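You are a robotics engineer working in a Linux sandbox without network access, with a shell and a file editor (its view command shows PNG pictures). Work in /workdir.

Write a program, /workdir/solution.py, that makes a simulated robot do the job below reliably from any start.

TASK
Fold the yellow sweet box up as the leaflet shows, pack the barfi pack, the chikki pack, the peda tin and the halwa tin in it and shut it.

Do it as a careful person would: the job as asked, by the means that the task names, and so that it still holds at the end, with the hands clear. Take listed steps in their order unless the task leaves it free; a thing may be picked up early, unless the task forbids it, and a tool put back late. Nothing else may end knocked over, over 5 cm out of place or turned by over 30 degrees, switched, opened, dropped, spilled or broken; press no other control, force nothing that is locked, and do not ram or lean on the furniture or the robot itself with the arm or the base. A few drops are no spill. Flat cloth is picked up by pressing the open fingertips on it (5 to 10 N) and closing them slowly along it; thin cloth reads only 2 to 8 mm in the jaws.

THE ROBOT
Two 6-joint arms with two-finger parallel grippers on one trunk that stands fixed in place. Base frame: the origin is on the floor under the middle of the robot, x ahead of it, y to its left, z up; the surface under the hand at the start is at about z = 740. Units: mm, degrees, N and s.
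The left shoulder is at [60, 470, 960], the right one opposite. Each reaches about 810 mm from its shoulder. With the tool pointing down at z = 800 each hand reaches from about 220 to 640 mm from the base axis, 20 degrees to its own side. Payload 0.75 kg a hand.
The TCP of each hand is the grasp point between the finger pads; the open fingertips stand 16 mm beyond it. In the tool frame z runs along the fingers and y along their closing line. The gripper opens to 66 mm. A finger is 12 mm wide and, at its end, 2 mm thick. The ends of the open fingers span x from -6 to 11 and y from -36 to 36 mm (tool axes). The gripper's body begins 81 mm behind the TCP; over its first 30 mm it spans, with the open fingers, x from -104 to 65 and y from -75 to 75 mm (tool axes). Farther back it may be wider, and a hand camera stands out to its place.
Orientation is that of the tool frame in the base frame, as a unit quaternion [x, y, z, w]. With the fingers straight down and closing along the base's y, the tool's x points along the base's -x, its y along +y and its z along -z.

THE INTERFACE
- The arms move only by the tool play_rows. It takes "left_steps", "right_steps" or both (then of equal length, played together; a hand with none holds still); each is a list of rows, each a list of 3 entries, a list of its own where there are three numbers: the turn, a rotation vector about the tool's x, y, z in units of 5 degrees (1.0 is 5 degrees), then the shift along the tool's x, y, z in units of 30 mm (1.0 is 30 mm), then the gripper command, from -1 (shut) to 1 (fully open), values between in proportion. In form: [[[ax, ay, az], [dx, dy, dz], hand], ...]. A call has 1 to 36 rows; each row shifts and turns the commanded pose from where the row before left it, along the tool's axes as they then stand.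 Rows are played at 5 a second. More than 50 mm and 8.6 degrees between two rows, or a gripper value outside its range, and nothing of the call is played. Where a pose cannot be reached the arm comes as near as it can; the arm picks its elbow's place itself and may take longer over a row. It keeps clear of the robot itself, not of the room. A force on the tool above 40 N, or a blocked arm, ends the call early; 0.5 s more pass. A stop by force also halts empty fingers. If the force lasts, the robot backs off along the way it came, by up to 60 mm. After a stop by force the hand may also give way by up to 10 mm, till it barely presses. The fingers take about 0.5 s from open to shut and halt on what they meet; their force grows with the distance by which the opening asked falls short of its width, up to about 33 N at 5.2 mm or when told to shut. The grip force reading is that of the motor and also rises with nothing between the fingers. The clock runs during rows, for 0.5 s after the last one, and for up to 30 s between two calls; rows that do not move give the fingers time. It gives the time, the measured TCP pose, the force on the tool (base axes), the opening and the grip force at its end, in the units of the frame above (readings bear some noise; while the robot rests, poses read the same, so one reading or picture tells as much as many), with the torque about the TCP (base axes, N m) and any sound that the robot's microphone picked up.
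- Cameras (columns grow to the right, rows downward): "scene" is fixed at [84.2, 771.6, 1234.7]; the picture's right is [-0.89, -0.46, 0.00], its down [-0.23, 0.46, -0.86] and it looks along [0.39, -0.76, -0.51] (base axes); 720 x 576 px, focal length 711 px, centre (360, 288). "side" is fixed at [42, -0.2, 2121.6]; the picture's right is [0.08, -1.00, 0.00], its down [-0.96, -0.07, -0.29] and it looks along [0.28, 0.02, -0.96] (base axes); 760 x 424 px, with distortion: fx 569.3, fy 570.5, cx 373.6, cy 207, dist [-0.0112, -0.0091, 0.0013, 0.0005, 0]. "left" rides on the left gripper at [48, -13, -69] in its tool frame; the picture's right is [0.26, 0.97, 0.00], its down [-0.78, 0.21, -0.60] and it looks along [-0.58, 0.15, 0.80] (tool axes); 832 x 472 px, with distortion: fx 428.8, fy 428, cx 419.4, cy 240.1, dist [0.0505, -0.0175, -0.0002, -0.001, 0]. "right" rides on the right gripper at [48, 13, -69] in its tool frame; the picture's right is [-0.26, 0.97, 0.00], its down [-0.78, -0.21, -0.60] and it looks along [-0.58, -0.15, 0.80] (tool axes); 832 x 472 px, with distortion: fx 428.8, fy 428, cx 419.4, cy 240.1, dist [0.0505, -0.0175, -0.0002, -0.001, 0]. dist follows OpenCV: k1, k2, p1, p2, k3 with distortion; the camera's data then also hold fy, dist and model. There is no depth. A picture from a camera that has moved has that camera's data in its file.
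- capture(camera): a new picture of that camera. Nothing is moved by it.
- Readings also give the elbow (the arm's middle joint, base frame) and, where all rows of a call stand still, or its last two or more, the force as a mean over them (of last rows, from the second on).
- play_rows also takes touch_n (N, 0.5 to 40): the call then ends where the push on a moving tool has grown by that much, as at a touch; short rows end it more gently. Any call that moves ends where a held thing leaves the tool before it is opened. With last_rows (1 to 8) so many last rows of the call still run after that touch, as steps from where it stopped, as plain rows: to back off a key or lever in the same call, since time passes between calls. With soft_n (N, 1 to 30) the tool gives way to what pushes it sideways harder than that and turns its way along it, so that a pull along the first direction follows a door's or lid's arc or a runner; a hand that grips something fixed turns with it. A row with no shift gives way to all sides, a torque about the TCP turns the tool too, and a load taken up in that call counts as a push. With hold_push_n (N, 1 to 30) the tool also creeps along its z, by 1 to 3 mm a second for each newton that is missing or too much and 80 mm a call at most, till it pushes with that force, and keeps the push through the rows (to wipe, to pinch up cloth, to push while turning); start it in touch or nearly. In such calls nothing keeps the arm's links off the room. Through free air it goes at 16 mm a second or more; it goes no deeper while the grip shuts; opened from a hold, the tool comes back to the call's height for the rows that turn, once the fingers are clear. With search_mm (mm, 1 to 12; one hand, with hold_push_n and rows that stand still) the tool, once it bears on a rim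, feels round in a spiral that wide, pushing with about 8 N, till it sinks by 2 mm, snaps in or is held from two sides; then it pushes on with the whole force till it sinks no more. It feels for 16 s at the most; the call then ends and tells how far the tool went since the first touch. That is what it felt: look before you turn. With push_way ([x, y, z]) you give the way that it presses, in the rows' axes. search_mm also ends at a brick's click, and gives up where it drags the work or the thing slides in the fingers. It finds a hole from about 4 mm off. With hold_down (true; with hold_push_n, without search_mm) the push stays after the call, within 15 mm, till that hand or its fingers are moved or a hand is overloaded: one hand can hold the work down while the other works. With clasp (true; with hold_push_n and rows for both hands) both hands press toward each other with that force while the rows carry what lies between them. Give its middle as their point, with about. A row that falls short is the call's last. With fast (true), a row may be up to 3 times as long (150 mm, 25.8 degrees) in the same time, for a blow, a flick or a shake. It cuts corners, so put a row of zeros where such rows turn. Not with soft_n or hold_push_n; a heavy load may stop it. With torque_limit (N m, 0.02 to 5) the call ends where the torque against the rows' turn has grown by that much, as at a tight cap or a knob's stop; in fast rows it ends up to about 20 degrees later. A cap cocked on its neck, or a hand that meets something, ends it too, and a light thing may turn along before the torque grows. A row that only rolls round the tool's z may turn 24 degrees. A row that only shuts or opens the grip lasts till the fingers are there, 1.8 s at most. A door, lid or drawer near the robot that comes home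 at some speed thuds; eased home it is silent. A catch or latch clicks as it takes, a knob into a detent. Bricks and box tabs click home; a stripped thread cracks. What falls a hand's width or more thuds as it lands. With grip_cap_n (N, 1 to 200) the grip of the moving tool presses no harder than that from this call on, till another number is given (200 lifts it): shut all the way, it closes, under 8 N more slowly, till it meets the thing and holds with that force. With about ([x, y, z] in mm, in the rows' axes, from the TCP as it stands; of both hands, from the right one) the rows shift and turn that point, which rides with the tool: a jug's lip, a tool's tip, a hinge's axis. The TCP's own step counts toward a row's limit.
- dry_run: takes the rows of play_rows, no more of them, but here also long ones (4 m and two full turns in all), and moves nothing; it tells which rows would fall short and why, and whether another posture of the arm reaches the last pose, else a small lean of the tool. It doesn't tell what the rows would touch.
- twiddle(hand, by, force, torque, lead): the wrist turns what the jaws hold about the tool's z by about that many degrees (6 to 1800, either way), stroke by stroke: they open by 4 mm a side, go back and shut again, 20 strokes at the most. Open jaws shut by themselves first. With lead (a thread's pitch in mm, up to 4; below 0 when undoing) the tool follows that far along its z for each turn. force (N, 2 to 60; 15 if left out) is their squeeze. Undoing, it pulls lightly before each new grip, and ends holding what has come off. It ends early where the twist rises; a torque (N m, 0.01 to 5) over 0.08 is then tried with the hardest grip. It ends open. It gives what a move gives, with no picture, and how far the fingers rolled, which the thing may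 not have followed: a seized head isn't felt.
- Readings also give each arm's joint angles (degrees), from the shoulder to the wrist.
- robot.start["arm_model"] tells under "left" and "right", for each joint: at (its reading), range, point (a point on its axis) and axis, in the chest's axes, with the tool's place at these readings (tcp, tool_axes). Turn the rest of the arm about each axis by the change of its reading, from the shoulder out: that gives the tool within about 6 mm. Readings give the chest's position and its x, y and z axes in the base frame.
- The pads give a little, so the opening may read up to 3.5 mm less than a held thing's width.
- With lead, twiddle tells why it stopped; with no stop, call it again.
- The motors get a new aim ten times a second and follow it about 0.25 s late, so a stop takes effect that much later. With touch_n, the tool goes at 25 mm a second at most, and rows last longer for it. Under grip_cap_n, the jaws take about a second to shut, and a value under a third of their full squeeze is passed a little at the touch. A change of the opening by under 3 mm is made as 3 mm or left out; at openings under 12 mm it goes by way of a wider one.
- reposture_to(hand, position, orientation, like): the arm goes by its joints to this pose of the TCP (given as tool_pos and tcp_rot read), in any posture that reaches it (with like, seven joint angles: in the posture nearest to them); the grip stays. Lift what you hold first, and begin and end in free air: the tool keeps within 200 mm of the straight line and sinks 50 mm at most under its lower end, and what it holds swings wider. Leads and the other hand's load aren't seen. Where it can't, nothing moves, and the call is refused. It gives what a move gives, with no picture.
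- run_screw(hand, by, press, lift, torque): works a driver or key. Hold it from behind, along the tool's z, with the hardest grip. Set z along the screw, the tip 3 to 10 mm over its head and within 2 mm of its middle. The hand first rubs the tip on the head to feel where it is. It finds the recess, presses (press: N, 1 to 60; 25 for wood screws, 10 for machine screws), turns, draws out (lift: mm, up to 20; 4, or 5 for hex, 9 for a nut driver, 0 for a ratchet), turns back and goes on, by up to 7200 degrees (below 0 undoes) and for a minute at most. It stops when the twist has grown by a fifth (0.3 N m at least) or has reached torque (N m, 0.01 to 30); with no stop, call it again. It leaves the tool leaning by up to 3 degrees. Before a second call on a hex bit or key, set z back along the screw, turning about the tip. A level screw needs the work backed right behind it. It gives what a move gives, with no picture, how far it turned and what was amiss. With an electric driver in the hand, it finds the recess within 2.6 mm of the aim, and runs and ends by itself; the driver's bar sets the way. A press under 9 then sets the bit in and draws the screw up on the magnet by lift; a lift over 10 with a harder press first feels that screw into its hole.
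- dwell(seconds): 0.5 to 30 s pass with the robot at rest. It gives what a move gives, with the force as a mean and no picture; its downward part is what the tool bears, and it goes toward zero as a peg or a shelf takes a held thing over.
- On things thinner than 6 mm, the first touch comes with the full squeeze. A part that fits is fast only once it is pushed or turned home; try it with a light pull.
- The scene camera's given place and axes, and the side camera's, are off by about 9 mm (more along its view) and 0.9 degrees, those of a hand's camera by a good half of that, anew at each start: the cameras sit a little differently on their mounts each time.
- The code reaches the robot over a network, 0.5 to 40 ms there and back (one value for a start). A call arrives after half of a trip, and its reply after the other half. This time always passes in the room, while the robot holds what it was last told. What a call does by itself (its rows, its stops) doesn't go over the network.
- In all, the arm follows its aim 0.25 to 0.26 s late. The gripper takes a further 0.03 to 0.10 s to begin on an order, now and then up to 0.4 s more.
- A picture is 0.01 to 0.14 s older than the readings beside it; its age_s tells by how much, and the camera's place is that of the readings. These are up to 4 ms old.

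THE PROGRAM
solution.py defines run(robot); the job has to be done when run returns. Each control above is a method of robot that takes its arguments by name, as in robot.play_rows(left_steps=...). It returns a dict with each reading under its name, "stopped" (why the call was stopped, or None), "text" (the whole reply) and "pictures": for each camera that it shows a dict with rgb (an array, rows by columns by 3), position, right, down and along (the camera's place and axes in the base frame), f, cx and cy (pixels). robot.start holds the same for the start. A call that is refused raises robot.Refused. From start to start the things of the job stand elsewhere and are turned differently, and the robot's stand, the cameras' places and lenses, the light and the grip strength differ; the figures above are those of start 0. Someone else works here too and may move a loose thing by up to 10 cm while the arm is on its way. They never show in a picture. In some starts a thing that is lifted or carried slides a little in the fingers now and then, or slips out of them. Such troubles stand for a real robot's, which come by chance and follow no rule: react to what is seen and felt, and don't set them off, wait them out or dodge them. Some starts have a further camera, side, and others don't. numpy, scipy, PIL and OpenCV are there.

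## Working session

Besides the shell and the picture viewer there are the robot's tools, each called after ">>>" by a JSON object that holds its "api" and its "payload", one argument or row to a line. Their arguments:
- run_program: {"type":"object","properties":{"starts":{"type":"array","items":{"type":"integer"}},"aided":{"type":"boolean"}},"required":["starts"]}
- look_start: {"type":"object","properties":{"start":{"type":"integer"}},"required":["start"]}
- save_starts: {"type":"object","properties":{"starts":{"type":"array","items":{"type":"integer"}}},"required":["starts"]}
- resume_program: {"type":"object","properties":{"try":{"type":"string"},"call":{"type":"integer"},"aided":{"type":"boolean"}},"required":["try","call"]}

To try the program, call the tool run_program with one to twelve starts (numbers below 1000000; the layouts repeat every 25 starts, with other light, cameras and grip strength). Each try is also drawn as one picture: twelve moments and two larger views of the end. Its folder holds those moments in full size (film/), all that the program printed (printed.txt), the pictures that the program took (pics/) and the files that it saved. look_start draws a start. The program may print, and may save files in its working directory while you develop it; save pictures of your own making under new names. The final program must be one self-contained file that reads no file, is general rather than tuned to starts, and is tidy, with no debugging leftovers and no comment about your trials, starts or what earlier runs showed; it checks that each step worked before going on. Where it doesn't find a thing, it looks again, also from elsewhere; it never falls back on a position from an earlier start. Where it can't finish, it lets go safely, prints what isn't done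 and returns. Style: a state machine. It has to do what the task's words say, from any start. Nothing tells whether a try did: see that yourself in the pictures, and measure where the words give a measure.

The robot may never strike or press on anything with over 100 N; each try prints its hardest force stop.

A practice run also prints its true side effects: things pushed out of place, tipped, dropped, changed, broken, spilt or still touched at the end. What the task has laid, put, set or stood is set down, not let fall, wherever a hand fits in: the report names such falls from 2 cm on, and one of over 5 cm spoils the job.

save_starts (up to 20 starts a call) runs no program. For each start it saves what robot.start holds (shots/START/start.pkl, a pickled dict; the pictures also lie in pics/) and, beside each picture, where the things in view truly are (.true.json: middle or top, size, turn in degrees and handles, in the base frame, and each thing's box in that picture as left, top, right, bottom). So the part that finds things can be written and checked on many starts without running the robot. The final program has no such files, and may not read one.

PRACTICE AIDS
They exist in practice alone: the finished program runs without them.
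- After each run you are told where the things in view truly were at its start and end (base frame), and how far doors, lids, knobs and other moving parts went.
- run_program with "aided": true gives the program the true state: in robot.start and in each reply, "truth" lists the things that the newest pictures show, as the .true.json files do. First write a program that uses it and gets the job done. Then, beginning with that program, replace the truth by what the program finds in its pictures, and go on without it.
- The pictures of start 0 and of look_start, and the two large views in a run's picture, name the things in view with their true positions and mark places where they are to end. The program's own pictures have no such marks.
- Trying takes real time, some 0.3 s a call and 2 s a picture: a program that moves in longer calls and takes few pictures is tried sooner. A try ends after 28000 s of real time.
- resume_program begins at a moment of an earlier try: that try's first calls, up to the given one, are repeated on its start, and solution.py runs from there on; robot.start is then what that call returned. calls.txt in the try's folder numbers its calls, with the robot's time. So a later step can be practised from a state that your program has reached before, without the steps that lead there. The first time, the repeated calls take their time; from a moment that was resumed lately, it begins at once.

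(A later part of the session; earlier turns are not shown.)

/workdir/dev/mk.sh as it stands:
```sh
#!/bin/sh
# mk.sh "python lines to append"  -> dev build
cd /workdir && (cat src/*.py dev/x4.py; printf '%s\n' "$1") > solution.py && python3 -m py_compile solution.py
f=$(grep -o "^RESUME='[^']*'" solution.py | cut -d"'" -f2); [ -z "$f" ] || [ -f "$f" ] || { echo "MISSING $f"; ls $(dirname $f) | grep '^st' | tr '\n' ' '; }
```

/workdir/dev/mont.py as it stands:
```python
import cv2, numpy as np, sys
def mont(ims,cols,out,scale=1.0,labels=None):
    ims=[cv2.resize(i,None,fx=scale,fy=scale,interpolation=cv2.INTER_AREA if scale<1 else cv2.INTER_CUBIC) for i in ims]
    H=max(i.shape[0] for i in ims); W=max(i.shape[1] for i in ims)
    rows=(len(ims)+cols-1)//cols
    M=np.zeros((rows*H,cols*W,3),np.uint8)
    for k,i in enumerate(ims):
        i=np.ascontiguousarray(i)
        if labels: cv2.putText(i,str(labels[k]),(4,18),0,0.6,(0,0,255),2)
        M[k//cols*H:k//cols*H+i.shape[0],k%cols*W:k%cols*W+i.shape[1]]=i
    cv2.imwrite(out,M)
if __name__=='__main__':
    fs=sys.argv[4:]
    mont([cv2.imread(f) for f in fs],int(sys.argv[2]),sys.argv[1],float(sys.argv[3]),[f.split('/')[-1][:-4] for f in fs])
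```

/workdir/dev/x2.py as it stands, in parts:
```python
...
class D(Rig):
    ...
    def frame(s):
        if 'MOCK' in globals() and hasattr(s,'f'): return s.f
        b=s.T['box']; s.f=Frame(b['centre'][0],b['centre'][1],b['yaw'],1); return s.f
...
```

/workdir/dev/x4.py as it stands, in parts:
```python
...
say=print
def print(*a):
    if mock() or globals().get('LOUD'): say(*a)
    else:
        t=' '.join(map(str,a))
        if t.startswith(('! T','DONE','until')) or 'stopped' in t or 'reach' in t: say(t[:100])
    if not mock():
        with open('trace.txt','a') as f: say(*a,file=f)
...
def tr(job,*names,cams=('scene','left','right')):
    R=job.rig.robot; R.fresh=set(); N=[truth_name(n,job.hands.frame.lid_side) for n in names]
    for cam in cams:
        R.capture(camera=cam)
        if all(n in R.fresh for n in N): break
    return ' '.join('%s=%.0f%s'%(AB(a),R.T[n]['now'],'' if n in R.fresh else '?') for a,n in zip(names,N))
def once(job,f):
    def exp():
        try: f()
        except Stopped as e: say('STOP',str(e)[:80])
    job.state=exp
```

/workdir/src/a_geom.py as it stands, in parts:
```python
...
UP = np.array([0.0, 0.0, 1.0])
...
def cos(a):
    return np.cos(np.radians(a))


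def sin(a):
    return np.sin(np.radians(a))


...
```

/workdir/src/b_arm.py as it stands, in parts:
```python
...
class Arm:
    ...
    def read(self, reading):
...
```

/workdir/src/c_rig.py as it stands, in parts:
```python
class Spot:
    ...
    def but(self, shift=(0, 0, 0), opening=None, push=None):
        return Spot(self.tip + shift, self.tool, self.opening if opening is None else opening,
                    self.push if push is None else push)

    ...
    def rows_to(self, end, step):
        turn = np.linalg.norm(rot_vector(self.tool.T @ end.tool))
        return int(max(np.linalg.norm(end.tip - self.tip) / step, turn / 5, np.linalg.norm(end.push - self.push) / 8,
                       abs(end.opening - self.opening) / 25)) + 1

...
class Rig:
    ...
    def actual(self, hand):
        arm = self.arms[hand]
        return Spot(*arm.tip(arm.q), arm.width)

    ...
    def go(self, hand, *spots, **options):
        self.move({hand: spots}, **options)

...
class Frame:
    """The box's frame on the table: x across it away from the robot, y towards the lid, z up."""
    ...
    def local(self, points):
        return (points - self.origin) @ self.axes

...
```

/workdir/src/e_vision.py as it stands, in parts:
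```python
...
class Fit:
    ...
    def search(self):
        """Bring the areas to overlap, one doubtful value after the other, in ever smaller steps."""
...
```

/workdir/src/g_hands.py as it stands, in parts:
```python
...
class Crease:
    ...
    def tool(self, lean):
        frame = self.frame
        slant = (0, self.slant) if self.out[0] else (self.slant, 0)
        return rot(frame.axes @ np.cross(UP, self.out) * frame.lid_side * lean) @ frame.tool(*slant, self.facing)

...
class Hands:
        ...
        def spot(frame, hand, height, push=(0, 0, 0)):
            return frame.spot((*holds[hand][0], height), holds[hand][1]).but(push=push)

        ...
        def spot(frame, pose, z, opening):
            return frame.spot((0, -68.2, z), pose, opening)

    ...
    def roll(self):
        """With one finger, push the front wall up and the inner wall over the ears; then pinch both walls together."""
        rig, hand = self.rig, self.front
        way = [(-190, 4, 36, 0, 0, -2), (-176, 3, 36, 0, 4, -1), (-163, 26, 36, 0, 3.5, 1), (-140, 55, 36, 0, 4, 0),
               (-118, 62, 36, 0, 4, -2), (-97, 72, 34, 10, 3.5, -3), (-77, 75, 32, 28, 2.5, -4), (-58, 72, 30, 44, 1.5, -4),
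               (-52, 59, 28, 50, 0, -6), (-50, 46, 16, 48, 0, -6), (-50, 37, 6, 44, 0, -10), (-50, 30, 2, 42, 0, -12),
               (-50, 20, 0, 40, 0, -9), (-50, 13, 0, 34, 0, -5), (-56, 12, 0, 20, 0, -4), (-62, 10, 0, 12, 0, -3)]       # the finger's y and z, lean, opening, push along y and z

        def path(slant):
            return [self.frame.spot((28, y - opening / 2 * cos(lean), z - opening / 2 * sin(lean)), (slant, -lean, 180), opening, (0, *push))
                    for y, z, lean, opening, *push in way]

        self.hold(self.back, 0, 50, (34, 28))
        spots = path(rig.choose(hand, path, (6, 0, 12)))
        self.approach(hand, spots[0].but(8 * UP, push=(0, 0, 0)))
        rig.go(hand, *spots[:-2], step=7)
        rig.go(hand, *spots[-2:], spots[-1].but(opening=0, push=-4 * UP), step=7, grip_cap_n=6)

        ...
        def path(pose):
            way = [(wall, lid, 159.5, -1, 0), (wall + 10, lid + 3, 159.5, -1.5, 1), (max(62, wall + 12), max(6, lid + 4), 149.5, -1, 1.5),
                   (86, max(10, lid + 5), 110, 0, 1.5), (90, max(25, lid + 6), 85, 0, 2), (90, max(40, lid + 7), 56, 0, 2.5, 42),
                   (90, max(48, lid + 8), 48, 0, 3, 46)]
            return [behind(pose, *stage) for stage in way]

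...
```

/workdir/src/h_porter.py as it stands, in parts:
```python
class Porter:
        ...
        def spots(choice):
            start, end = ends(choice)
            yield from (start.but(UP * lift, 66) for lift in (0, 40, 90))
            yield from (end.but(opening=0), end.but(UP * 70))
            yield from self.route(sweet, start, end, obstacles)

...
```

>>> {"api": "run_program", "payload": {
  "starts": [1,7,0,13],
  "aided": true
}}

```text
start 1: the program ran to its end; ended at 1646 s after 663 calls; force stops 1, the hardest at 40 N; side effects: none; picture: runs/073_start1/film.png
truly, at the start (base frame, mm): yellow sweet box middle [462.0, -43.0, 741.0], turned -178.0 degrees; barfi pack middle [406.0, -399.0, 751.0], turned 127.0 degrees; yellow sweet box inside top [462.0, -45.0, 743.0], turned -178.0 degrees; chikki pack middle [589.0, -343.0, 750.0], turned -156.0 degrees; peda tin middle [383.0, 247.0, 751.0], turned 31.0 degrees; halwa tin middle [471.0, 318.0, 751.0], turned -122.0 degrees; yellow sweet box right front ear middle [352.0, 51.0, 741.0], turned to -0.0 degrees (shut 90.0, open 0.0); yellow sweet box wall top middle [458.0, 83.0, 741.0], turned to -0.0 degrees (shut 90.0, open 0.0); yellow sweet box front wall middle [459.0, 54.0, 741.0], turned to -0.0 degrees (shut 90.0, open 0.0); yellow sweet box inner wall middle [458.0, 111.0, 741.0], turned to -0.0 degrees (shut 90.0, open 0.0); yellow sweet box right side middle [355.0, -46.0, 741.0], turned to -0.0 degrees (shut 90.0, open 0.0); yellow sweet box right back ear middle [357.0, -143.0, 741.0], turned to 0.0 degrees (shut 90.0, open 0.0); yellow sweet box right lid wing middle [371.0, -238.0, 741.0], turned to 0.0 degrees (shut 90.0, open 0.0); yellow sweet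 box back wall middle [464.0, -141.0, 741.0], turned to -0.0 degrees (shut 90.0, open 0.0); yellow sweet box left front ear middle [566.0, 57.0, 741.0], turned to -0.0 degrees (shut 90.0, open 0.0); yellow sweet box lid middle [467.0, -233.0, 741.0], turned to 0.0 degrees (shut 90.0, open 0.0)
truly, at the end (base frame, mm): yellow sweet box middle [369.0, -7.0, 741.0], turned 179.0 degrees; barfi pack middle [404.0, 8.0, 754.0], turned 180.0 degrees; yellow sweet box inside top [369.0, -8.0, 743.0], turned 179.0 degrees; chikki pack middle [335.0, 8.0, 753.0], turned 180.0 degrees; halwa tin middle [338.0, -45.0, 754.0], turned -122.0 degrees; yellow sweet box wall top middle [370.0, 62.0, 792.0], turned to 93.5 degrees (shut 90.0, open 0.0); yellow sweet box back wall middle [368.0, -79.0, 767.0], turned to 87.5 degrees (shut 90.0, open 0.0); yellow sweet box lid flap middle [370.0, 54.0, 772.0], turned to 87.4 degrees (shut 90.0, open 0.0); yellow sweet box front wall middle [370.0, 65.0, 767.0], turned to 89.5 degrees (shut 90.0, open 0.0); yellow sweet box inner wall middle [370.0, 58.0, 767.0], turned to 85.7 degrees (shut 90.0, open 0.0); yellow sweet box left back ear middle [421.0, -76.0, 767.0], turned to 89.5 degrees (shut 90.0, open 0.0); yellow sweet box right front ear middle [317.0, 62.0, 767.0], turned to 89.6 degrees (shut 90.0, open 0.0); yellow sweet box left front ear middle [422.0, 61.0, 767.0], turned to 89.6 degrees (shut 90.0, open 0.0); yellow sweet box right back ear middle [315.0, -74.0, 767.0], turned to 89.4 degrees (shut 90.0, open 0.0); yellow sweet box lid middle [369.0, -14.0, 793.0], turned to 92.2 degrees (shut 90.0, open 0.0); yellow sweet box left lid wing middle [442.0, -12.0, 774.0], turned to 102.5 degrees (shut 90.0, open 0.0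)
truly, parts that move: yellow sweet box right front ear turns from 90 (shut) to 0 (open) degrees: -0 at the start, -29.7 to 172 on the way, 89.6 at the end; yellow sweet box wall top turns from 90 (shut) to 0 (open) degrees: -0 at the start, -0.1 to 94.8 on the way, 93.5 at the end; yellow sweet box front wall turns from 90 (shut) to 0 (open) degrees: -0 at the start, -0.2 to 90.5 on the way, 89.5 at the end; yellow sweet box inner wall turns from 90 (shut) to 0 (open) degrees: -0 at the start, -1.5 to 116.6 on the way, 85.7 at the end; yellow sweet box right side turns from 90 (shut) to 0 (open) degrees: -0 at the start, -0 to 147.2 on the way, 89.7 at the end; yellow sweet box right back ear turns from 90 (shut) to 0 (open) degrees: 0 at the start, -29.6 to 172 on the way, 89.4 at the end; yellow sweet box right lid wing turns from 90 (shut) to 0 (open) degrees: 0 at the start, 0 to 154.2 on the way, 91.3 at the end; yellow sweet box back wall turns from 90 (shut) to 0 (open) degrees: -0 at the start, -1.7 to 90.5 on the way, 87.5 at the end
156 prise >> stopped in row 10 (left hand): the held thing left the tool; the commanded pose is now 
354 roll >> stopped in row 36 (left hand): the force on the tool passed its limit at 40 N (the readi
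DONE 663 t=1646 {'bring the box to its place of work': 10, 'prise up the far side': 2, 'move the arm

start 7: the program ran to its end; ended at 1101 s after 467 calls; force stops 3, the hardest at 40 N; side effects: none; picture: runs/073_start7/film.png
truly, at the start (base frame, mm): yellow sweet box middle [424.0, -110.0, 741.0], turned 0.0 degrees; barfi pack middle [273.0, -371.0, 751.0], turned 83.0 degrees; yellow sweet box inside top [424.0, -109.0, 743.0], turned 0.0 degrees; chikki pack middle [479.0, -457.0, 750.0], turned -19.0 degrees; peda tin middle [383.0, 248.0, 751.0], turned -97.0 degrees; halwa tin middle [255.0, 262.0, 751.0], turned -158.0 degrees; yellow sweet box left lid wing middle [329.0, 83.0, 741.0], turned to 0.0 degrees (shut 90.0, open 0.0); yellow sweet box inner wall middle [423.0, -265.0, 741.0], turned to -0.0 degrees (shut 90.0, open 0.0); yellow sweet box wall top middle [423.0, -237.0, 741.0], turned to -0.0 degrees (shut 90.0, open 0.0); yellow sweet box lid middle [425.0, 79.0, 741.0], turned to 0.0 degrees (shut 90.0, open 0.0); yellow sweet box left back ear middle [318.0, -13.0, 741.0], turned to 0.0 degrees (shut 90.0, open 0.0); yellow sweet box left front ear middle [316.0, -207.0, 741.0], turned to -0.0 degrees (shut 90.0, open 0.0); yellow sweet box front wall middle [423.0, -208.0, 741.0], turned to -0.0 degrees (shut 90.0, open 0.0); yellow sweet box lid flap middle [426.0, 166.0, 741.0], turned to 0.0 degrees (shut 90.0, open 0.0); yellow sweet box back wall middle [425.0, -13.0, 741.0], turned to -0.0 degrees (shut 90.0, open 0.0); yellow sweet box right lid wing middle [521.0, 81.0, 741.0], turned to 0.0 degrees (shut 90.0, open 0.0)
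truly, at the end (base frame, mm): yellow sweet box middle [399.0, -36.0, 742.0], turned 1.0 degrees; barfi pack middle [273.0, -371.0, 751.0], turned 83.0 degrees; yellow sweet box inside top [399.0, -34.0, 743.0], turned 1.0 degrees; chikki pack middle [479.0, -457.0, 750.0], turned -19.0 degrees; peda tin middle [378.0, 374.0, 751.0], turned -97.0 degrees; halwa tin middle [478.0, 348.0, 751.0], turned -160.0 degrees; yellow sweet box lid flap middle [396.0, 241.0, 742.0], turned to 0.2 degrees (shut 90.0, open 0.0); yellow sweet box inner wall middle [400.0, -166.0, 782.0], turned to 64.4 degrees (shut 90.0, open 0.0); yellow sweet box wall top middle [400.0, -160.0, 755.0], turned to 5.6 degrees (shut 90.0, open 0.0); yellow sweet box lid middle [397.0, 153.0, 742.0], turned to -0.0 degrees (shut 90.0, open 0.0); yellow sweet box front wall middle [400.0, -132.0, 748.0], turned to 14.5 degrees (shut 90.0, open 0.0); yellow sweet box left lid wing middle [301.0, 155.0, 742.0], turned to 0.3 degrees (shut 90.0, open 0.0); yellow sweet box left front ear middle [347.0, -107.0, 768.0], turned to 85.3 degrees (shut 90.0, open 0.0); yellow sweet box right lid wing middle [493.0, 157.0, 742.0], turned to 0.2 degrees (shut 90.0, open 0.0); yellow sweet box right front ear middle [454.0, -106.0, 769.0], turned to 84.3 degrees (shut 90.0, open 0.0); yellow sweet box back wall middle [398.0, 61.0, 742.0], turned to -0.0 degrees (shut 90.0, open 0.0)
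truly, parts that move: yellow sweet box left lid wing turns from 90 (shut) to 0 (open) degrees: 0 at the start, 0 to 0.4 on the way, 0.3 at the end; yellow sweet box inner wall turns from 90 (shut) to 0 (open) degrees: -0 at the start, -0 to 137.4 on the way, 64.4 at the end; yellow sweet box wall top turns from 90 (shut) to 0 (open) degrees: -0 at the start, -0.1 to 19.9 on the way, 5.6 at the end; yellow sweet box lid turns from 90 (shut) to 0 (open) degrees: 0 at the start, -0.4 to 0.3 on the way, -0 at the end; yellow sweet box left back ear turns from 90 (shut) to 0 (open) degrees: 0 at the start, -40.7 to 164.9 on the way, 84.8 at the end; yellow sweet box left front ear turns from 90 (shut) to 0 (open) degrees: -0 at the start, -40.8 to 172 on the way, 85.3 at the end; yellow sweet box front wall turns from 90 (shut) to 0 (open) degrees: -0 at the start, -0.2 to 90.8 on the way, 14.5 at the end; yellow sweet box lid flap turns from 90 (shut) to 0 (open) degrees: 0 at the start, 0 to 0.3 on the way, 0.2 at the end
111 carry >> stopped in row 2 (left hand): the held thing left the tool; the commanded pose is now t
310 roll >> stopped in row 36 (right hand): the force on the tool passed its limit at 40 N (the read
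324 roll >> stopped in row 36 (right hand): the force on the tool passed its limit at 40 N (the read
338 roll >> stopped in row 36 (right hand): the force on the tool passed its limit at 40 N (the read
! TROUBLE could not bring the box to its place of work

start 0: the program ran to its end; ended at 877 s after 363 calls; force stops 4, the hardest at 40 N; side effects: none; picture: runs/073_start0/film.png
truly, at the start (base frame, mm): yellow sweet box middle [383.0, 48.0, 741.0], turned 24.0 degrees; barfi pack middle [463.0, -405.0, 751.0], turned -125.0 degrees; yellow sweet box inside top [382.0, 50.0, 743.0], turned 24.0 degrees; chikki pack middle [467.0, -297.0, 750.0], turned -106.0 degrees; peda tin middle [728.0, 275.0, 751.0], turned 142.0 degrees; halwa tin middle [440.0, 388.0, 751.0], turned -7.0 degrees; yellow sweet box back wall middle [343.0, 137.0, 741.0], turned to -0.0 degrees (shut 90.0, open 0.0); yellow sweet box lid middle [306.0, 221.0, 741.0], turned to -0.0 degrees (shut 90.0, open 0.0); yellow sweet box left back ear middle [246.0, 93.0, 741.0], turned to 0.0 degrees (shut 90.0, open 0.0); yellow sweet box left lid wing middle [217.0, 184.0, 741.0], turned to 0.0 degrees (shut 90.0, open 0.0); yellow sweet box left front ear middle [325.0, -85.0, 741.0], turned to -0.0 degrees (shut 90.0, open 0.0); yellow sweet box right back ear middle [441.0, 180.0, 741.0], turned to 0.0 degrees (shut 90.0, open 0.0); yellow sweet box right lid wing middle [392.0, 263.0, 741.0], turned to 0.0 degrees (shut 90.0, open 0.0); yellow sweet box left side middle [285.0, 4.0, 741.0], turned to -0.0 degrees (shut 90.0, open 0.0); yellow sweet box lid flap middle [270.0, 301.0, 741.0], turned to 0.0 degrees (shut 90.0, open 0.0); yellow sweet box right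 side middle [481.0, 92.0, 741.0], turned to -0.0 degrees (shut 90.0, open 0.0)
truly, at the end (base frame, mm): yellow sweet box middle [400.0, -27.0, 741.0], turned 1.0 degrees; barfi pack middle [463.0, -405.0, 751.0], turned -125.0 degrees; yellow sweet box inside top [400.0, -25.0, 743.0], turned 1.0 degrees; chikki pack middle [467.0, -297.0, 750.0], turned -106.0 degrees; peda tin middle [728.0, 275.0, 751.0], turned 142.0 degrees; halwa tin middle [440.0, 388.0, 751.0], turned -7.0 degrees; yellow sweet box lid flap middle [398.0, 250.0, 742.0], turned to 0.3 degrees (shut 90.0, open 0.0); yellow sweet box inner wall middle [402.0, -136.0, 783.0], turned to 82.0 degrees (shut 90.0, open 0.0); yellow sweet box wall top middle [402.0, -149.0, 761.0], turned to 26.7 degrees (shut 90.0, open 0.0); yellow sweet box lid middle [399.0, 162.0, 741.0], turned to 0.0 degrees (shut 90.0, open 0.0); yellow sweet box left lid wing middle [302.0, 164.0, 742.0], turned to 0.6 degrees (shut 90.0, open 0.0); yellow sweet box front wall middle [401.0, -123.0, 750.0], turned to 18.9 degrees (shut 90.0, open 0.0); yellow sweet box right lid wing middle [495.0, 166.0, 742.0], turned to 0.6 degrees (shut 90.0, open 0.0); yellow sweet box left front ear middle [348.0, -97.0, 768.0], turned to 88.2 degrees (shut 90.0, open 0.0); yellow sweet box right front ear middle [458.0, -97.0, 772.0], turned to 85.1 degrees (shut 90.0, open 0.0); yellow sweet box back wall middle [399.0, 70.0, 741.0], turned to 0.0 degrees (shut 90.0, open 0.0)
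truly, parts that move: yellow sweet box back wall turns from 90 (shut) to 0 (open) degrees: -0 at the start, -0.7 to 0.4 on the way, 0 at the end; yellow sweet box lid turns from 90 (shut) to 0 (open) degrees: -0 at the start, -0.5 to 0.3 on the way, 0 at the end; yellow sweet box left back ear turns from 90 (shut) to 0 (open) degrees: 0 at the start, -27.9 to 166.3 on the way, 85.4 at the end; yellow sweet box left lid wing turns from 90 (shut) to 0 (open) degrees: 0 at the start, 0 to 0.6 on the way, 0.6 at the end; yellow sweet box left front ear turns from 90 (shut) to 0 (open) degrees: -0 at the start, -27.9 to 170.6 on the way, 88.2 at the end; yellow sweet box right back ear turns from 90 (shut) to 0 (open) degrees: 0 at the start, -24.3 to 172 on the way, 87.1 at the end; yellow sweet box right lid wing turns from 90 (shut) to 0 (open) degrees: 0 at the start, 0 to 0.8 on the way, 0.6 at the end; yellow sweet box left side turns from 90 (shut) to 0 (open) degrees: -0 at the start, -0 to 146.7 on the way, 87.1 at the end
83 drag >> stopped in row 7 (left hand): the force on the tool passed its limit at 40 N (the reading
95 drag >> stopped in row 6 (left hand): the force on the tool passed its limit at 40 N (the reading
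107 drag >> stopped in row 9 (left hand): the force on the tool passed its limit at 40 N (the readin
162 prise >> stopped in row 10 (right hand): the held thing left the tool; the commanded pose is now
266 roll >> stopped in row 36 (right hand): the force on the tool passed its limit at 40 N (the read
322 roll >> stopped in row 33 (right hand): the held thing left the tool; the commanded pose is now 
! TROUBLE could not lock the front wall

start 13: the program ran to its end; ended at 937 s after 387 calls; force stops 3, the hardest at 42 N; side effects: none; picture: runs/073_start13/film.png
truly, at the start (base frame, mm): yellow sweet box middle [408.0, 91.0, 741.0], turned -165.0 degrees; barfi pack middle [348.0, -486.0, 751.0], turned 25.0 degrees; yellow sweet box inside top [408.0, 90.0, 743.0], turned -165.0 degrees; chikki pack middle [358.0, -345.0, 750.0], turned 7.0 degrees; peda tin middle [390.0, 305.0, 751.0], turned -169.0 degrees; halwa tin middle [698.0, 348.0, 751.0], turned 164.0 degrees; yellow sweet box right lid wing middle [364.0, -119.0, 741.0], turned to 0.0 degrees (shut 90.0, open 0.0); yellow sweet box right back ear middle [329.0, -30.0, 741.0], turned to 0.0 degrees (shut 90.0, open 0.0); yellow sweet box lid middle [456.0, -91.0, 741.0], turned to 0.0 degrees (shut 90.0, open 0.0); yellow sweet box right front ear middle [279.0, 158.0, 741.0], turned to -0.0 degrees (shut 90.0, open 0.0); yellow sweet box front wall middle [382.0, 185.0, 741.0], turned to -0.0 degrees (shut 90.0, open 0.0); yellow sweet box back wall middle [433.0, -3.0, 741.0], turned to -0.0 degrees (shut 90.0, open 0.0); yellow sweet box wall top middle [375.0, 213.0, 741.0], turned to -0.0 degrees (shut 90.0, open 0.0); yellow sweet box right side middle [304.0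, 64.0, 741.0], turned to -0.0 degrees (shut 90.0, open 0.0); yellow sweet box lid flap middle [479.0, -176.0, 741.0], turned to 0.0 degrees (shut 90.0, open 0.0); yellow sweet box inner wall middle [368.0, 241.0, 741.0], turned to -0.0 degrees (shut 90.0, open 0.0)
truly, at the end (base frame, mm): yellow sweet box middle [410.0, 25.0, 741.0], turned -179.0 degrees; barfi pack middle [348.0, -486.0, 751.0], turned 25.0 degrees; yellow sweet box inside top [410.0, 23.0, 743.0], turned -179.0 degrees; chikki pack middle [403.0, -394.0, 750.0], turned 8.0 degrees; peda tin middle [390.0, 305.0, 751.0], turned -169.0 degrees; halwa tin middle [698.0, 348.0, 751.0], turned 164.0 degrees; yellow sweet box lid flap middle [417.0, -252.0, 742.0], turned to 0.3 degrees (shut 90.0, open 0.0); yellow sweet box inner wall middle [408.0, 131.0, 782.0], turned to 79.5 degrees (shut 90.0, open 0.0); yellow sweet box wall top middle [408.0, 146.0, 761.0], turned to 35.6 degrees (shut 90.0, open 0.0); yellow sweet box lid middle [415.0, -165.0, 741.0], turned to -0.0 degrees (shut 90.0, open 0.0); yellow sweet box right lid wing middle [319.0, -170.0, 742.0], turned to 0.4 degrees (shut 90.0, open 0.0); yellow sweet box left lid wing middle [511.0, -165.0, 742.0], turned to 0.4 degrees (shut 90.0, open 0.0); yellow sweet box front wall middle [408.0, 120.0, 750.0], turned to 18.9 degrees (shut 90.0, open 0.0); yellow sweet box right front ear middle [356.0, 93.0, 768.0], turned to 87.9 degrees (shut 90.0, open 0.0); yellow sweet box left front ear middle [466.0, 96.0, 772.0], turned to 86.6 degrees (shut 90.0, open 0.0); yellow sweet box back wall middle [413.0, -73.0, 741.0], turned to 0.0 degrees (shut 90.0, open 0.0)
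truly, parts that move: yellow sweet box right lid wing turns from 90 (shut) to 0 (open) degrees: 0 at the start, 0 to 0.6 on the way, 0.4 at the end; yellow sweet box right back ear turns from 90 (shut) to 0 (open) degrees: 0 at the start, -31.2 to 170.1 on the way, 88.2 at the end; yellow sweet box lid turns from 90 (shut) to 0 (open) degrees: 0 at the start, -0.4 to 0.3 on the way, -0 at the end; yellow sweet box right front ear turns from 90 (shut) to 0 (open) degrees: -0 at the start, -31.3 to 169.3 on the way, 87.9 at the end; yellow sweet box front wall turns from 90 (shut) to 0 (open) degrees: -0 at the start, -0.2 to 90.5 on the way, 18.9 at the end; yellow sweet box back wall turns from 90 (shut) to 0 (open) degrees: -0 at the start, -0.8 to 0.4 on the way, 0 at the end; yellow sweet box wall top turns from 90 (shut) to 0 (open) degrees: -0 at the start, -0.1 to 70.2 on the way, 35.6 at the end; yellow sweet box right side turns from 90 (shut) to 0 (open) degrees: -0 at the start, -0 to 147.6 on the way, 87.8 at the end
264 roll >> stopped in row 36 (left hand): the force on the tool passed its limit at 40 N (the readi
336 seat >> stopped in row 2 (right hand): the force on the tool passed its limit at 42 N (the readi
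377 seat >> stopped in row 2 (right hand): the force on the tool passed its limit at 40 N (the readi
! TROUBLE could not lock the front wall
```

```bash
cd /workdir; sed -n '/== roll_front/,$p' runs/073_start7/trace.txt | cut -c1-140| head -22; grep -A1 -E "^(309|310|311|323|324) " runs/073_start7/log.txt | cut -c1-130; echo; sed -n '/== roll_front/,$p' runs/073_start0/trace.txt | cut -c1-140; echo;  sed -n '/== roll_front/,$p' runs/073_start13/trace.txt | cut -c1-140
```

```text
258 == roll_front t=648
272 look 0.96 [397 -30 -1] e-2.1,-0.2,-0.0 to=10(2) in=7(17) nfe=90(89)
304 look 0.98 [398 -25 -0] e-1.2,-0.6,-0.4 fr=51(52) to=45(9) in=53(81) ffe=69(89) fbe=88(87) ns=88(89)
310 roll >> stopped in row 36 (right hand): the force on the tool passed its limit at 40 N (the readings are from after th
318 look 0.98 [400 -20 1] e-1.2,-0.1,-0.2 to=38(9) ffe=96(90)
324 roll >> stopped in row 36 (right hand): the force on the tool passed its limit at 40 N (the readings are from after th
332 look 0.98 [402 -14 2] e-1.3,-0.4,-0.3
338 roll >> stopped in row 36 (right hand): the force on the tool passed its limit at 40 N (the readings are from after th
346 look 0.92 [405 -9 3] e-1.4,-0.0,0.0 fr=90(52) to=93(8) in=128(81) ffe=90(90) nbe=71(85)
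346 == fold_wings t=849
356 look 0.82 [399 10 2] e-1.1,-0.2,1.0 fr=90(15) to=90(6) in=90(80) li=4(0) fs=86(85) ffe=90(84) fbe=102(87) nfe=90(85) nbe=121(85)
366 look 0.82 [397 -30 1] e-2.4,-1.4,-0.4 in=90(65) li=0(0) fbe=81(87) nbe=79(85)
376 look 0.82 [397 -34 1] e-1.8,-0.3,-0.4
386 look 0.82 [397 -36 1] e-1.8,-1.1,-0.4 nbe=81(85)
396 look 0.82 [397 -36 1] e-2.0,-1.1,-0.4
406 look 0.82 [398 -36 1] e-1.5,-1.3,-0.4
416 look 0.82 [397 -36 1] e-2.1,-1.4,-0.4 nbe=79(85)
426 look 0.82 [398 -36 1] e-1.4,-1.4,-0.4 fbe=78(87) nbe=81(85)
436 look 0.82 [397 -37 1] e-2.0,-0.5,-0.4 fbe=82(87)
446 look 0.82 [397 -37 1] e-1.8,-0.8,-0.4 fbe=79(87)
456 look 0.82 [397 -37 1] e-1.8,-0.8,-0.4 nbe=79(85)
466 look 0.82 [397 -37 1] e-1.7,-0.8,-0.4 nbe=82(85)
309 play roll_front.roll.approach l F[ 4 -6 21] w0 g16 r F[-4 -2  3] w0 g15
      r e[ 1.9 -0.8  1.3]
310 play roll_front.roll l F[-2  3  3] w0 g16 r F[8 7 0] w47 g2
      r e[ 4.3  2.  36.8]
311 play recover.let_go.let_go l F[ 7 -7 -5] w16 g0 r F[ 0  1 -5] w63 g0
      l e[ 2.  -3.6 10.3] r e[-0.2  1.4 10.6]
--
323 play roll_front.roll.approach l F[ 2 -3 21] w0 g15 r F[-6 -2  4] w0 g16
      r e[-1.   0.9  1.4]
324 play roll_front.roll l F[-3  3  4] w0 g15 r F[6 7 5] w44 g4
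      r e[-0.3  1.7 36.5]

246 == roll_front t=618
260 look 0.95 [391 -30 -1] e0.4,-5.3,-0.5 to=9(2) in=5(16) nfe=110(88)
266 roll >> stopped in row 36 (right hand): the force on the tool passed its limit at 40 N (the readings are from after th
274 look 0.82 [395 29 2] e1.7,-5.3,-0.2 fr=32(35) to=105(4) in=115(56) fbe=23(88) ns=84(85) nfe=87(88) nbe=21(86)
284 look 0.85 [395 -21 -2] e0.6,-5.2,-0.6 fr=27(32) fbe=80 nbe=77(86)
316 look 0.96 [399 -17 1] e1.4,-4.3,-0.4 fr=53(52) to=38(26) in=111(80) fs=86(86) ffe=89(88) fbe=84(87) nbe=82(86)
322 roll >> stopped in row 33 (right hand): the held thing left the tool; the commanded pose is now the measured one
330 look 0.96 [400 -16 1] e0.3,-4.3,0.2 fr=38(39) to=37(27) in=69(80)
362 look 0.96 [401 -31 0] e0.9,-4.1,-0.6 fr=17(19) fs=81(80)
! TROUBLE could not lock the front wall

244 == roll_front t=630
258 look 0.89 [400 32 -1] e-2.5,2.1,0.2 to=9(2) in=7(16) ffe=106(87) nfe=0(80) nbe=85(89)
264 roll >> stopped in row 36 (left hand): the force on the tool passed its limit at 40 N (the readings are from after the
272 look 0.97 [401 -19 -6] e-1.7,2.4,0.4 fr=36(36) to=13(3) in=48(57) ffe=100(88) fbe=70(88) ns=85(85) nfe=54(88) nbe=80(89)
282 look 0.92 [402 25 1] e-1.4,2.0,-0.2 fbe=83(88) nfe=60(88) nbe=83(89)
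314 look 0.98 [405 22 -0] e-2.4,1.0,-0.5 fr=52(52) to=47(34) in=62(79) fs=86(86) ffe=66(87) nfe=88(88)
336 seat >> stopped in row 2 (right hand): the force on the tool passed its limit at 42 N (the readings are from after the
  !call 339 hands -6 table 151 margin 19 x 250 leaflet 194 recover look travel
345 look 0.94 [413 10 -3] e-2.4,1.7,-0.0 fr=21(17) to=11(36) in=104(80) fs=83(83) ffe=102(88) fbe=70(87) nfe=66(88)
355 look 0.97 [402 26 -0] e-2.2,2.2,-0.1 fbe=81(87) nfe=64(88) nbe=80(88)
377 seat >> stopped in row 2 (right hand): the force on the tool passed its limit at 40 N (the readings are from after the
  !call 380 hands -6 table 151 margin 19 x 247 leaflet 196 recover look travel
386 look 0.98 [408 26 1] e-1.6,1.1,0.4 to=7(36) ffe=87(87) fbe=83(87) nfe=85(88) nbe=83(88)
! TROUBLE could not lock the front wall
```

```bash
cd /workdir; cat > /tmp/t.py <<'E'
exec(open('/workdir/dev/lib.py').read())
import re
src=open('/workdir/src/g_hands.py').read(); way=eval(re.search(r"way = (\[\(-190.*?\)\])",src,re.S).group(1))
F=Frame(397,-30,0,1)
P=[F.spot((28, y - o / 2 * cos(l), z - o / 2 * sin(l)), (6, -l, 180), o, (0, *p)) for y, z, l, o, *p in way]
P=[P[0].but(8*UP,push=(0,0,0))]+P; n=0
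for a,b,w in zip(P,P[1:],way): n+=a.rows_to(b,7); print(n,w)
E
python3 /tmp/t.py; sed -n '1,3p;264,268p' runs/073_start0/calls.txt; ls runs/073_start0 | grep -v -E "pkl" ; grep -A1 -E "^(265|266|267) " runs/073_start0/log.txt | cut -c1-130
```

```text
2 (-190, 4, 36, 0, 0, -2)
5 (-176, 3, 36, 0, 4, -1)
9 (-163, 26, 36, 0, 3.5, 1)
15 (-140, 55, 36, 0, 4, 0)
19 (-118, 62, 36, 0, 4, -2)
22 (-97, 72, 34, 10, 3.5, -3)
24 (-77, 75, 32, 28, 2.5, -4)
26 (-58, 72, 30, 44, 1.5, -4)
29 (-52, 59, 28, 50, 0, -6)
32 (-50, 46, 16, 48, 0, -6)
34 (-50, 37, 6, 44, 0, -10)
35 (-50, 30, 2, 42, 0, -12)
37 (-50, 20, 0, 40, 0, -9)
39 (-50, 13, 0, 34, 0, -5)
40 (-56, 12, 0, 20, 0, -4)
41 (-62, 10, 0, 12, 0, -3)
1 5.8 s play_rows
2 6.6 s reposture_to
3 7.3 s reposture_to
264 662.5 s play_rows
265 664.1 s play_rows
266 672.0 s play_rows
267 674.3 s play_rows
268 675.6 s play_rows
calls.txt
film
film.png
log.txt
pics
printed.txt
solution.py
trace.txt
265 play roll_front.roll.approach l F[ 2 -2 24] w0 g25 r F[-3 -1  4] w0 g23
      r e[ 0.1 -0.7  0.7]
266 play roll_front.roll l F[-2  3  3] w0 g26 r F[5 5 4] w42 g0
      r e[ 3.5 -1.  35.1]
267 play recover.let_go.let_go l F[ 7 -7 -5] w16 g0 r F[ 1  1 -4] w58 g0
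      l e[ 3.7 -1.2  9.6] r e[-0.4  1.4  7.5]
```

```bash
cd /workdir; cat > dev/e26.py <<'E'
def prepare(job):
    rig=job.rig; H=job.hands; go=rig.go
    def slow(hand,*spots,**k):
        if len(spots)<10: return go(hand,*spots,**k)
        def rep():
            A=rig.actual(hand); ar=rig.arms[hand]
            fi=max((H.frame.local(A.tip+g*A.opening/2*A.tool[:,1]) for g in(-1,1)),key=lambda p:p[1])
            say(rig.robot.n,fi.round(),'w%.0f g%.0f'%(ar.width,ar.squeeze),ar.force.round(),tr(job,'front','top','inner','near side','far side','near front ear','far front ear',cams=(hand,'scene')))
        go(hand,*spots[:8],**k); rep()
        for s in spots[8:]:
            go(hand,s,**k); rep()
    rig.go=slow
    once(job,H.roll)
E
dev/mk.sh "RESUME='/workdir/runs/073_start7/st318.pkl'
$(cat dev/e26.py)"
```

```text
(no output)
```

>>> {"api": "resume_program", "payload": {
  "try": "073_start7",
  "call": 318,
  "aided": true
}}

```text
start 7: the program ran to its end; ended at 807 s after 16 calls; force stops 1, the hardest at 40 N; side effects: sweet box is still touched; sweet box inner is still touched; sweet box right front ear is still touched; picture: runs/074_start7/film.png
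truly, at the start (base frame, mm): yellow sweet box middle [424.0, -110.0, 741.0], turned 0.0 degrees; barfi pack middle [273.0, -371.0, 751.0], turned 83.0 degrees; yellow sweet box inside top [424.0, -109.0, 743.0], turned 0.0 degrees; chikki pack middle [479.0, -457.0, 750.0], turned -19.0 degrees; peda tin middle [383.0, 248.0, 751.0], turned -97.0 degrees; halwa tin middle [255.0, 262.0, 751.0], turned -158.0 degrees; yellow sweet box left lid wing middle [329.0, 83.0, 741.0], turned to 0.0 degrees (shut 90.0, open 0.0); yellow sweet box inner wall middle [423.0, -265.0, 741.0], turned to -0.0 degrees (shut 90.0, open 0.0); yellow sweet box wall top middle [423.0, -237.0, 741.0], turned to -0.0 degrees (shut 90.0, open 0.0); yellow sweet box lid middle [425.0, 79.0, 741.0], turned to 0.0 degrees (shut 90.0, open 0.0); yellow sweet box left back ear middle [318.0, -13.0, 741.0], turned to 0.0 degrees (shut 90.0, open 0.0); yellow sweet box left front ear middle [316.0, -207.0, 741.0], turned to -0.0 degrees (shut 90.0, open 0.0); yellow sweet box front wall middle [423.0, -208.0, 741.0], turned to -0.0 degrees (shut 90.0, open 0.0); yellow sweet box lid flap middle [426.0, 166.0, 741.0], turned to 0.0 degrees (shut 90.0, open 0.0); yellow sweet box back wall middle [425.0, -13.0, 741.0], turned to -0.0 degrees (shut 90.0, open 0.0); yellow sweet box right lid wing middle [521.0, 81.0, 741.0], turned to 0.0 degrees (shut 90.0, open 0.0)
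truly, at the end (base frame, mm): yellow sweet box middle [405.0, -16.0, 741.0], turned 3.0 degrees; barfi pack middle [273.0, -371.0, 751.0], turned 83.0 degrees; yellow sweet box inside top [405.0, -14.0, 743.0], turned 3.0 degrees; chikki pack middle [479.0, -457.0, 750.0], turned -19.0 degrees; peda tin middle [378.0, 374.0, 751.0], turned -97.0 degrees; halwa tin middle [478.0, 348.0, 751.0], turned -160.0 degrees; yellow sweet box inner wall middle [410.0, -121.0, 750.0], turned to 150.8 degrees (shut 90.0, open 0.0); yellow sweet box front wall middle [410.0, -113.0, 741.0], turned to -0.0 degrees (shut 90.0, open 0.0); yellow sweet box back wall middle [399.0, 81.0, 742.0], turned to 0.3 degrees (shut 90.0, open 0.0); yellow sweet box right front ear middle [468.0, -64.0, 770.0], turned to 125.0 degrees (shut 90.0, open 0.0); yellow sweet box wall top middle [411.0, -142.0, 742.0], turned to 13.5 degrees (shut 90.0, open 0.0); yellow sweet box left back ear middle [347.0, 51.0, 768.0], turned to 85.3 degrees (shut 90.0, open 0.0); yellow sweet box right back ear middle [457.0, 56.0, 770.0], turned to 87.5 degrees (shut 90.0, open 0.0); yellow sweet box left front ear middle [355.0, -88.0, 768.0], turned to 89.0 degrees (shut 90.0, open 0.0); yellow sweet box left side middle [322.0, -20.0, 767.0], turned to 87.4 degrees (shut 90.0, open 0.0); yellow sweet box right side middle [489.0, -12.0, 767.0], turned to 83.3 degrees (shut 90.0, open 0.0)
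truly, parts that move: yellow sweet box left lid wing turns from 90 (shut) to 0 (open) degrees: 0 at the start, 0 to 0.4 on the way, 0.3 at the end; yellow sweet box inner wall turns from 90 (shut) to 0 (open) degrees: -0 at the start, -0 to 150.8 on the way, 150.8 at the end; yellow sweet box wall top turns from 90 (shut) to 0 (open) degrees: -0 at the start, -0.1 to 19.9 on the way, 13.5 at the end; yellow sweet box lid turns from 90 (shut) to 0 (open) degrees: 0 at the start, -0.4 to 0.3 on the way, -0.1 at the end; yellow sweet box left back ear turns from 90 (shut) to 0 (open) degrees: 0 at the start, -40.7 to 164.9 on the way, 85.3 at the end; yellow sweet box left front ear turns from 90 (shut) to 0 (open) degrees: -0 at the start, -40.8 to 172 on the way, 89 at the end; yellow sweet box front wall turns from 90 (shut) to 0 (open) degrees: -0 at the start, -0.2 to 90.8 on the way, -0 at the end; yellow sweet box lid flap turns from 90 (shut) to 0 (open) degrees: 0 at the start, 0 to 0.3 on the way, 0.2 at the end
324 [ 29. -64.  73.] w44 g1 [-13. -14.  15.] fr=52 to=11 in=90 ns=87 fs=83 nfe=89 ffe=90
326 [ 36. -73.  49.] w49 g3 [ -8. -12.   7.] fr=18 to=12 in=119 ns=87 fs=83 nfe=89 ffe=90
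328 [ 37. -70.  37.] w49 g3 [-10. -14.   4.] fr=15 to=13 in=121 ns=87 fs=83 nfe=89 ffe=90
330 [ 37. -71.  24.] w46 g3 [ -9. -14.   5.] fr=10 to=13 in=122 ns=87 fs=83 nfe=89 ffe=99
332 [ 37. -74.  13.] w43 g3 [ -8. -14.   4.] fr=1 to=14 in=126 ns=87 fs=83 nfe=89 ffe=108
334 slow >> stopped in row 3 (right hand): the held thing left the tool; the commanded pose is now t
STOP stopped in row 3 (right hand): the held thing left the tool; the commanded pose 
DONE 334 t=808 {'move the arms freely': 2, 'bring the box to its place of work': 2, 'prise up the fa
```

```bash
cd /workdir; python3 - <<'E'
import re,numpy as np
f='src/g_hands.py'; s=open(f).read()
i=s.index("        way = [(-190"); j=s.index("        def path(slant):")
s=s[:i]+'''        way = [(-190, 4, 36, 0, 0, -2), (-176, 3, 36, 0, 4, -1), (-163, 26, 36, 0, 3.5, 1), (-140, 55, 40, 20, 4, 0),
               (-118, 64, 44, 46, 4, -2), (-97, 72, 47, 58, 3.5, -2), (-77, 76, 48, 60, 3, -2), (-62, 73, 48, 48, 4, -2),
               (-50, 66, 46, 34, 5, -2), (-48, 57, 32, 29, 5, -4), (-48, 48, 16, 26, 5, -7), (-48, 38, 2, 26, 4, -9),
               (-50, 30, 0, 38, 0, -9), (-50, 20, 0, 38, 0, -8), (-50, 13, 0, 34, 0, -5), (-56, 12, 0, 20, 0, -4),
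               (-62, 10, 0, 12, 0, -3)]       # the inner fingertip's y and z, the lean, the opening, the push along y and z

'''+s[j:]
open(f,'w').write(s)
E
sed -i 's/spots\[:8\]/spots[:7]/; s/spots\[8:\]/spots[7:]/' dev/e26.py
dev/mk.sh "RESUME='/workdir/runs/073_start0/st260.pkl'
$(cat dev/e26.py)"; python3 dev/scan2.py walls "[(397,-30,0),(385,-50,0),(409,-10,0)]"
```

```text
397 -30 0 
385 -50 0 seat.h2
409 -10 0 prise.j2 fold.j-1
```

>>> {"api": "resume_program", "payload": {
  "try": "073_start0",
  "call": 260,
  "aided": true
}}

```text
start 0: the program ran to its end; ended at 677 s after 18 calls; force stops 4, the hardest at 47 N; side effects: sweet box is still touched; sweet box inner is still touched; picture: runs/075_start0/film.png
truly, at the start (base frame, mm): yellow sweet box middle [383.0, 48.0, 741.0], turned 24.0 degrees; barfi pack middle [463.0, -405.0, 751.0], turned -125.0 degrees; yellow sweet box inside top [382.0, 50.0, 743.0], turned 24.0 degrees; chikki pack middle [467.0, -297.0, 750.0], turned -106.0 degrees; peda tin middle [728.0, 275.0, 751.0], turned 142.0 degrees; halwa tin middle [440.0, 388.0, 751.0], turned -7.0 degrees; yellow sweet box back wall middle [343.0, 137.0, 741.0], turned to -0.0 degrees (shut 90.0, open 0.0); yellow sweet box lid middle [306.0, 221.0, 741.0], turned to -0.0 degrees (shut 90.0, open 0.0); yellow sweet box left back ear middle [246.0, 93.0, 741.0], turned to 0.0 degrees (shut 90.0, open 0.0); yellow sweet box left lid wing middle [217.0, 184.0, 741.0], turned to 0.0 degrees (shut 90.0, open 0.0); yellow sweet box left front ear middle [325.0, -85.0, 741.0], turned to -0.0 degrees (shut 90.0, open 0.0); yellow sweet box right back ear middle [441.0, 180.0, 741.0], turned to 0.0 degrees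 (shut 90.0, open 0.0); yellow sweet box right lid wing middle [392.0, 263.0, 741.0], turned to 0.0 degrees (shut 90.0, open 0.0); yellow sweet box left side middle [285.0, 4.0, 741.0], turned to -0.0 degrees (shut 90.0, open 0.0); yellow sweet box lid flap middle [270.0, 301.0, 741.0], turned to 0.0 degrees (shut 90.0, open 0.0); yellow sweet box right side middle [481.0, 92.0, 741.0], turned to -0.0 degrees (shut 90.0, open 0.0)
truly, at the end (base frame, mm): yellow sweet box middle [392.0, -24.0, 741.0], turned 0.0 degrees; barfi pack middle [463.0, -405.0, 751.0], turned -125.0 degrees; yellow sweet box inside top [392.0, -22.0, 743.0], turned 0.0 degrees; chikki pack middle [467.0, -297.0, 750.0], turned -106.0 degrees; peda tin middle [728.0, 275.0, 751.0], turned 142.0 degrees; halwa tin middle [440.0, 388.0, 751.0], turned -7.0 degrees; yellow sweet box wall top middle [392.0, -91.0, 795.0], turned to 34.4 degrees (shut 90.0, open 0.0); yellow sweet box back wall middle [393.0, 73.0, 742.0], turned to 0.2 degrees (shut 90.0, open 0.0); yellow sweet box inner wall middle [392.0, -64.0, 795.0], turned to 59.6 degrees (shut 90.0, open 0.0); yellow sweet box right front ear middle [450.0, -80.0, 770.0], turned to 115.0 degrees (shut 90.0, open 0.0); yellow sweet box front wall middle [392.0, -94.0, 767.0], turned to 92.7 degrees (shut 90.0, open 0.0); yellow sweet box right back ear middle [449.0, 45.0, 770.0], turned to 87.9 degrees (shut 90.0, open 0.0); yellow sweet box left back ear middle [336.0, 46.0, 770.0], turned to 86.0 degrees (shut 90.0, open 0.0); yellow sweet box right side middle [477.0, -25.0, 767.0], turned to 82.7 degrees (shut 90.0, open 0.0); yellow sweet box left front ear middle [333.0, -79.0, 770.0], turned to 115.3 degrees (shut 90.0, open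 0.0); yellow sweet box left side middle [307.0, -24.0, 767.0], turned to 82.7 degrees (shut 90.0, open 0.0)
truly, parts that move: yellow sweet box back wall turns from 90 (shut) to 0 (open) degrees: -0 at the start, -0.1 to 0.4 on the way, 0.2 at the end; yellow sweet box lid turns from 90 (shut) to 0 (open) degrees: -0 at the start, -0.5 to 0.3 on the way, -0 at the end; yellow sweet box left back ear turns from 90 (shut) to 0 (open) degrees: 0 at the start, -27.9 to 166.3 on the way, 86 at the end; yellow sweet box left lid wing turns from 90 (shut) to 0 (open) degrees: 0 at the start, 0 to 0.4 on the way, 0.4 at the end; yellow sweet box left front ear turns from 90 (shut) to 0 (open) degrees: -0 at the start, -27.9 to 170.6 on the way, 115.3 at the end; yellow sweet box right back ear turns from 90 (shut) to 0 (open) degrees: 0 at the start, -24.3 to 172 on the way, 87.9 at the end; yellow sweet box right lid wing turns from 90 (shut) to 0 (open) degrees: 0 at the start, 0 to 0.8 on the way, 0.6 at the end; yellow sweet box left side turns from 90 (shut) to 0 (open) degrees: -0 at the start, -0 to 146.7 on the way, 82.7 at the end
266 [ 31. -79.  76.] w60 g0 [-6. -5.  4.] fr=55 to=15 in=64 ns=81 fs=81 nfe=88 ffe=89
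268 [ 30. -61.  75.] w48 g0 [-5. -4.  5.] fr=68 to=15 in=66 ns=81 fs=81 nfe=88 ffe=89
270 [ 30. -47.  70.] w35 g3 [-5. -5.  6.] fr=91 to=10 in=56 ns=81 fs=81 nfe=91 ffe=91
272 [ 31. -46.  60.] w29 g1 [-5. -5.  8.] fr=93 to=17 in=71 ns=80 fs=80 nfe=112 ffe=112
274 [ 31. -44.  57.] w26 g0 [ -9. -11.  18.] fr=93 to=25 in=68 ns=81 fs=81 nfe=114 ffe=114
276 [ 31. -43.  56.] w25 g0 [-13. -16.  27.] fr=93 to=33 in=60 ns=82 fs=82 nfe=116 ffe=115
278 slow >> stopped in row 3 (right hand): the force on the tool passed its limit at 47 N (the readi
STOP stopped in row 3 (right hand): the force on the tool passed its limit at 47 N (t
DONE 278 t=677 {'bring the box to its place of work': 4, 'move the arms freely': 4, 'prise up the fa
```

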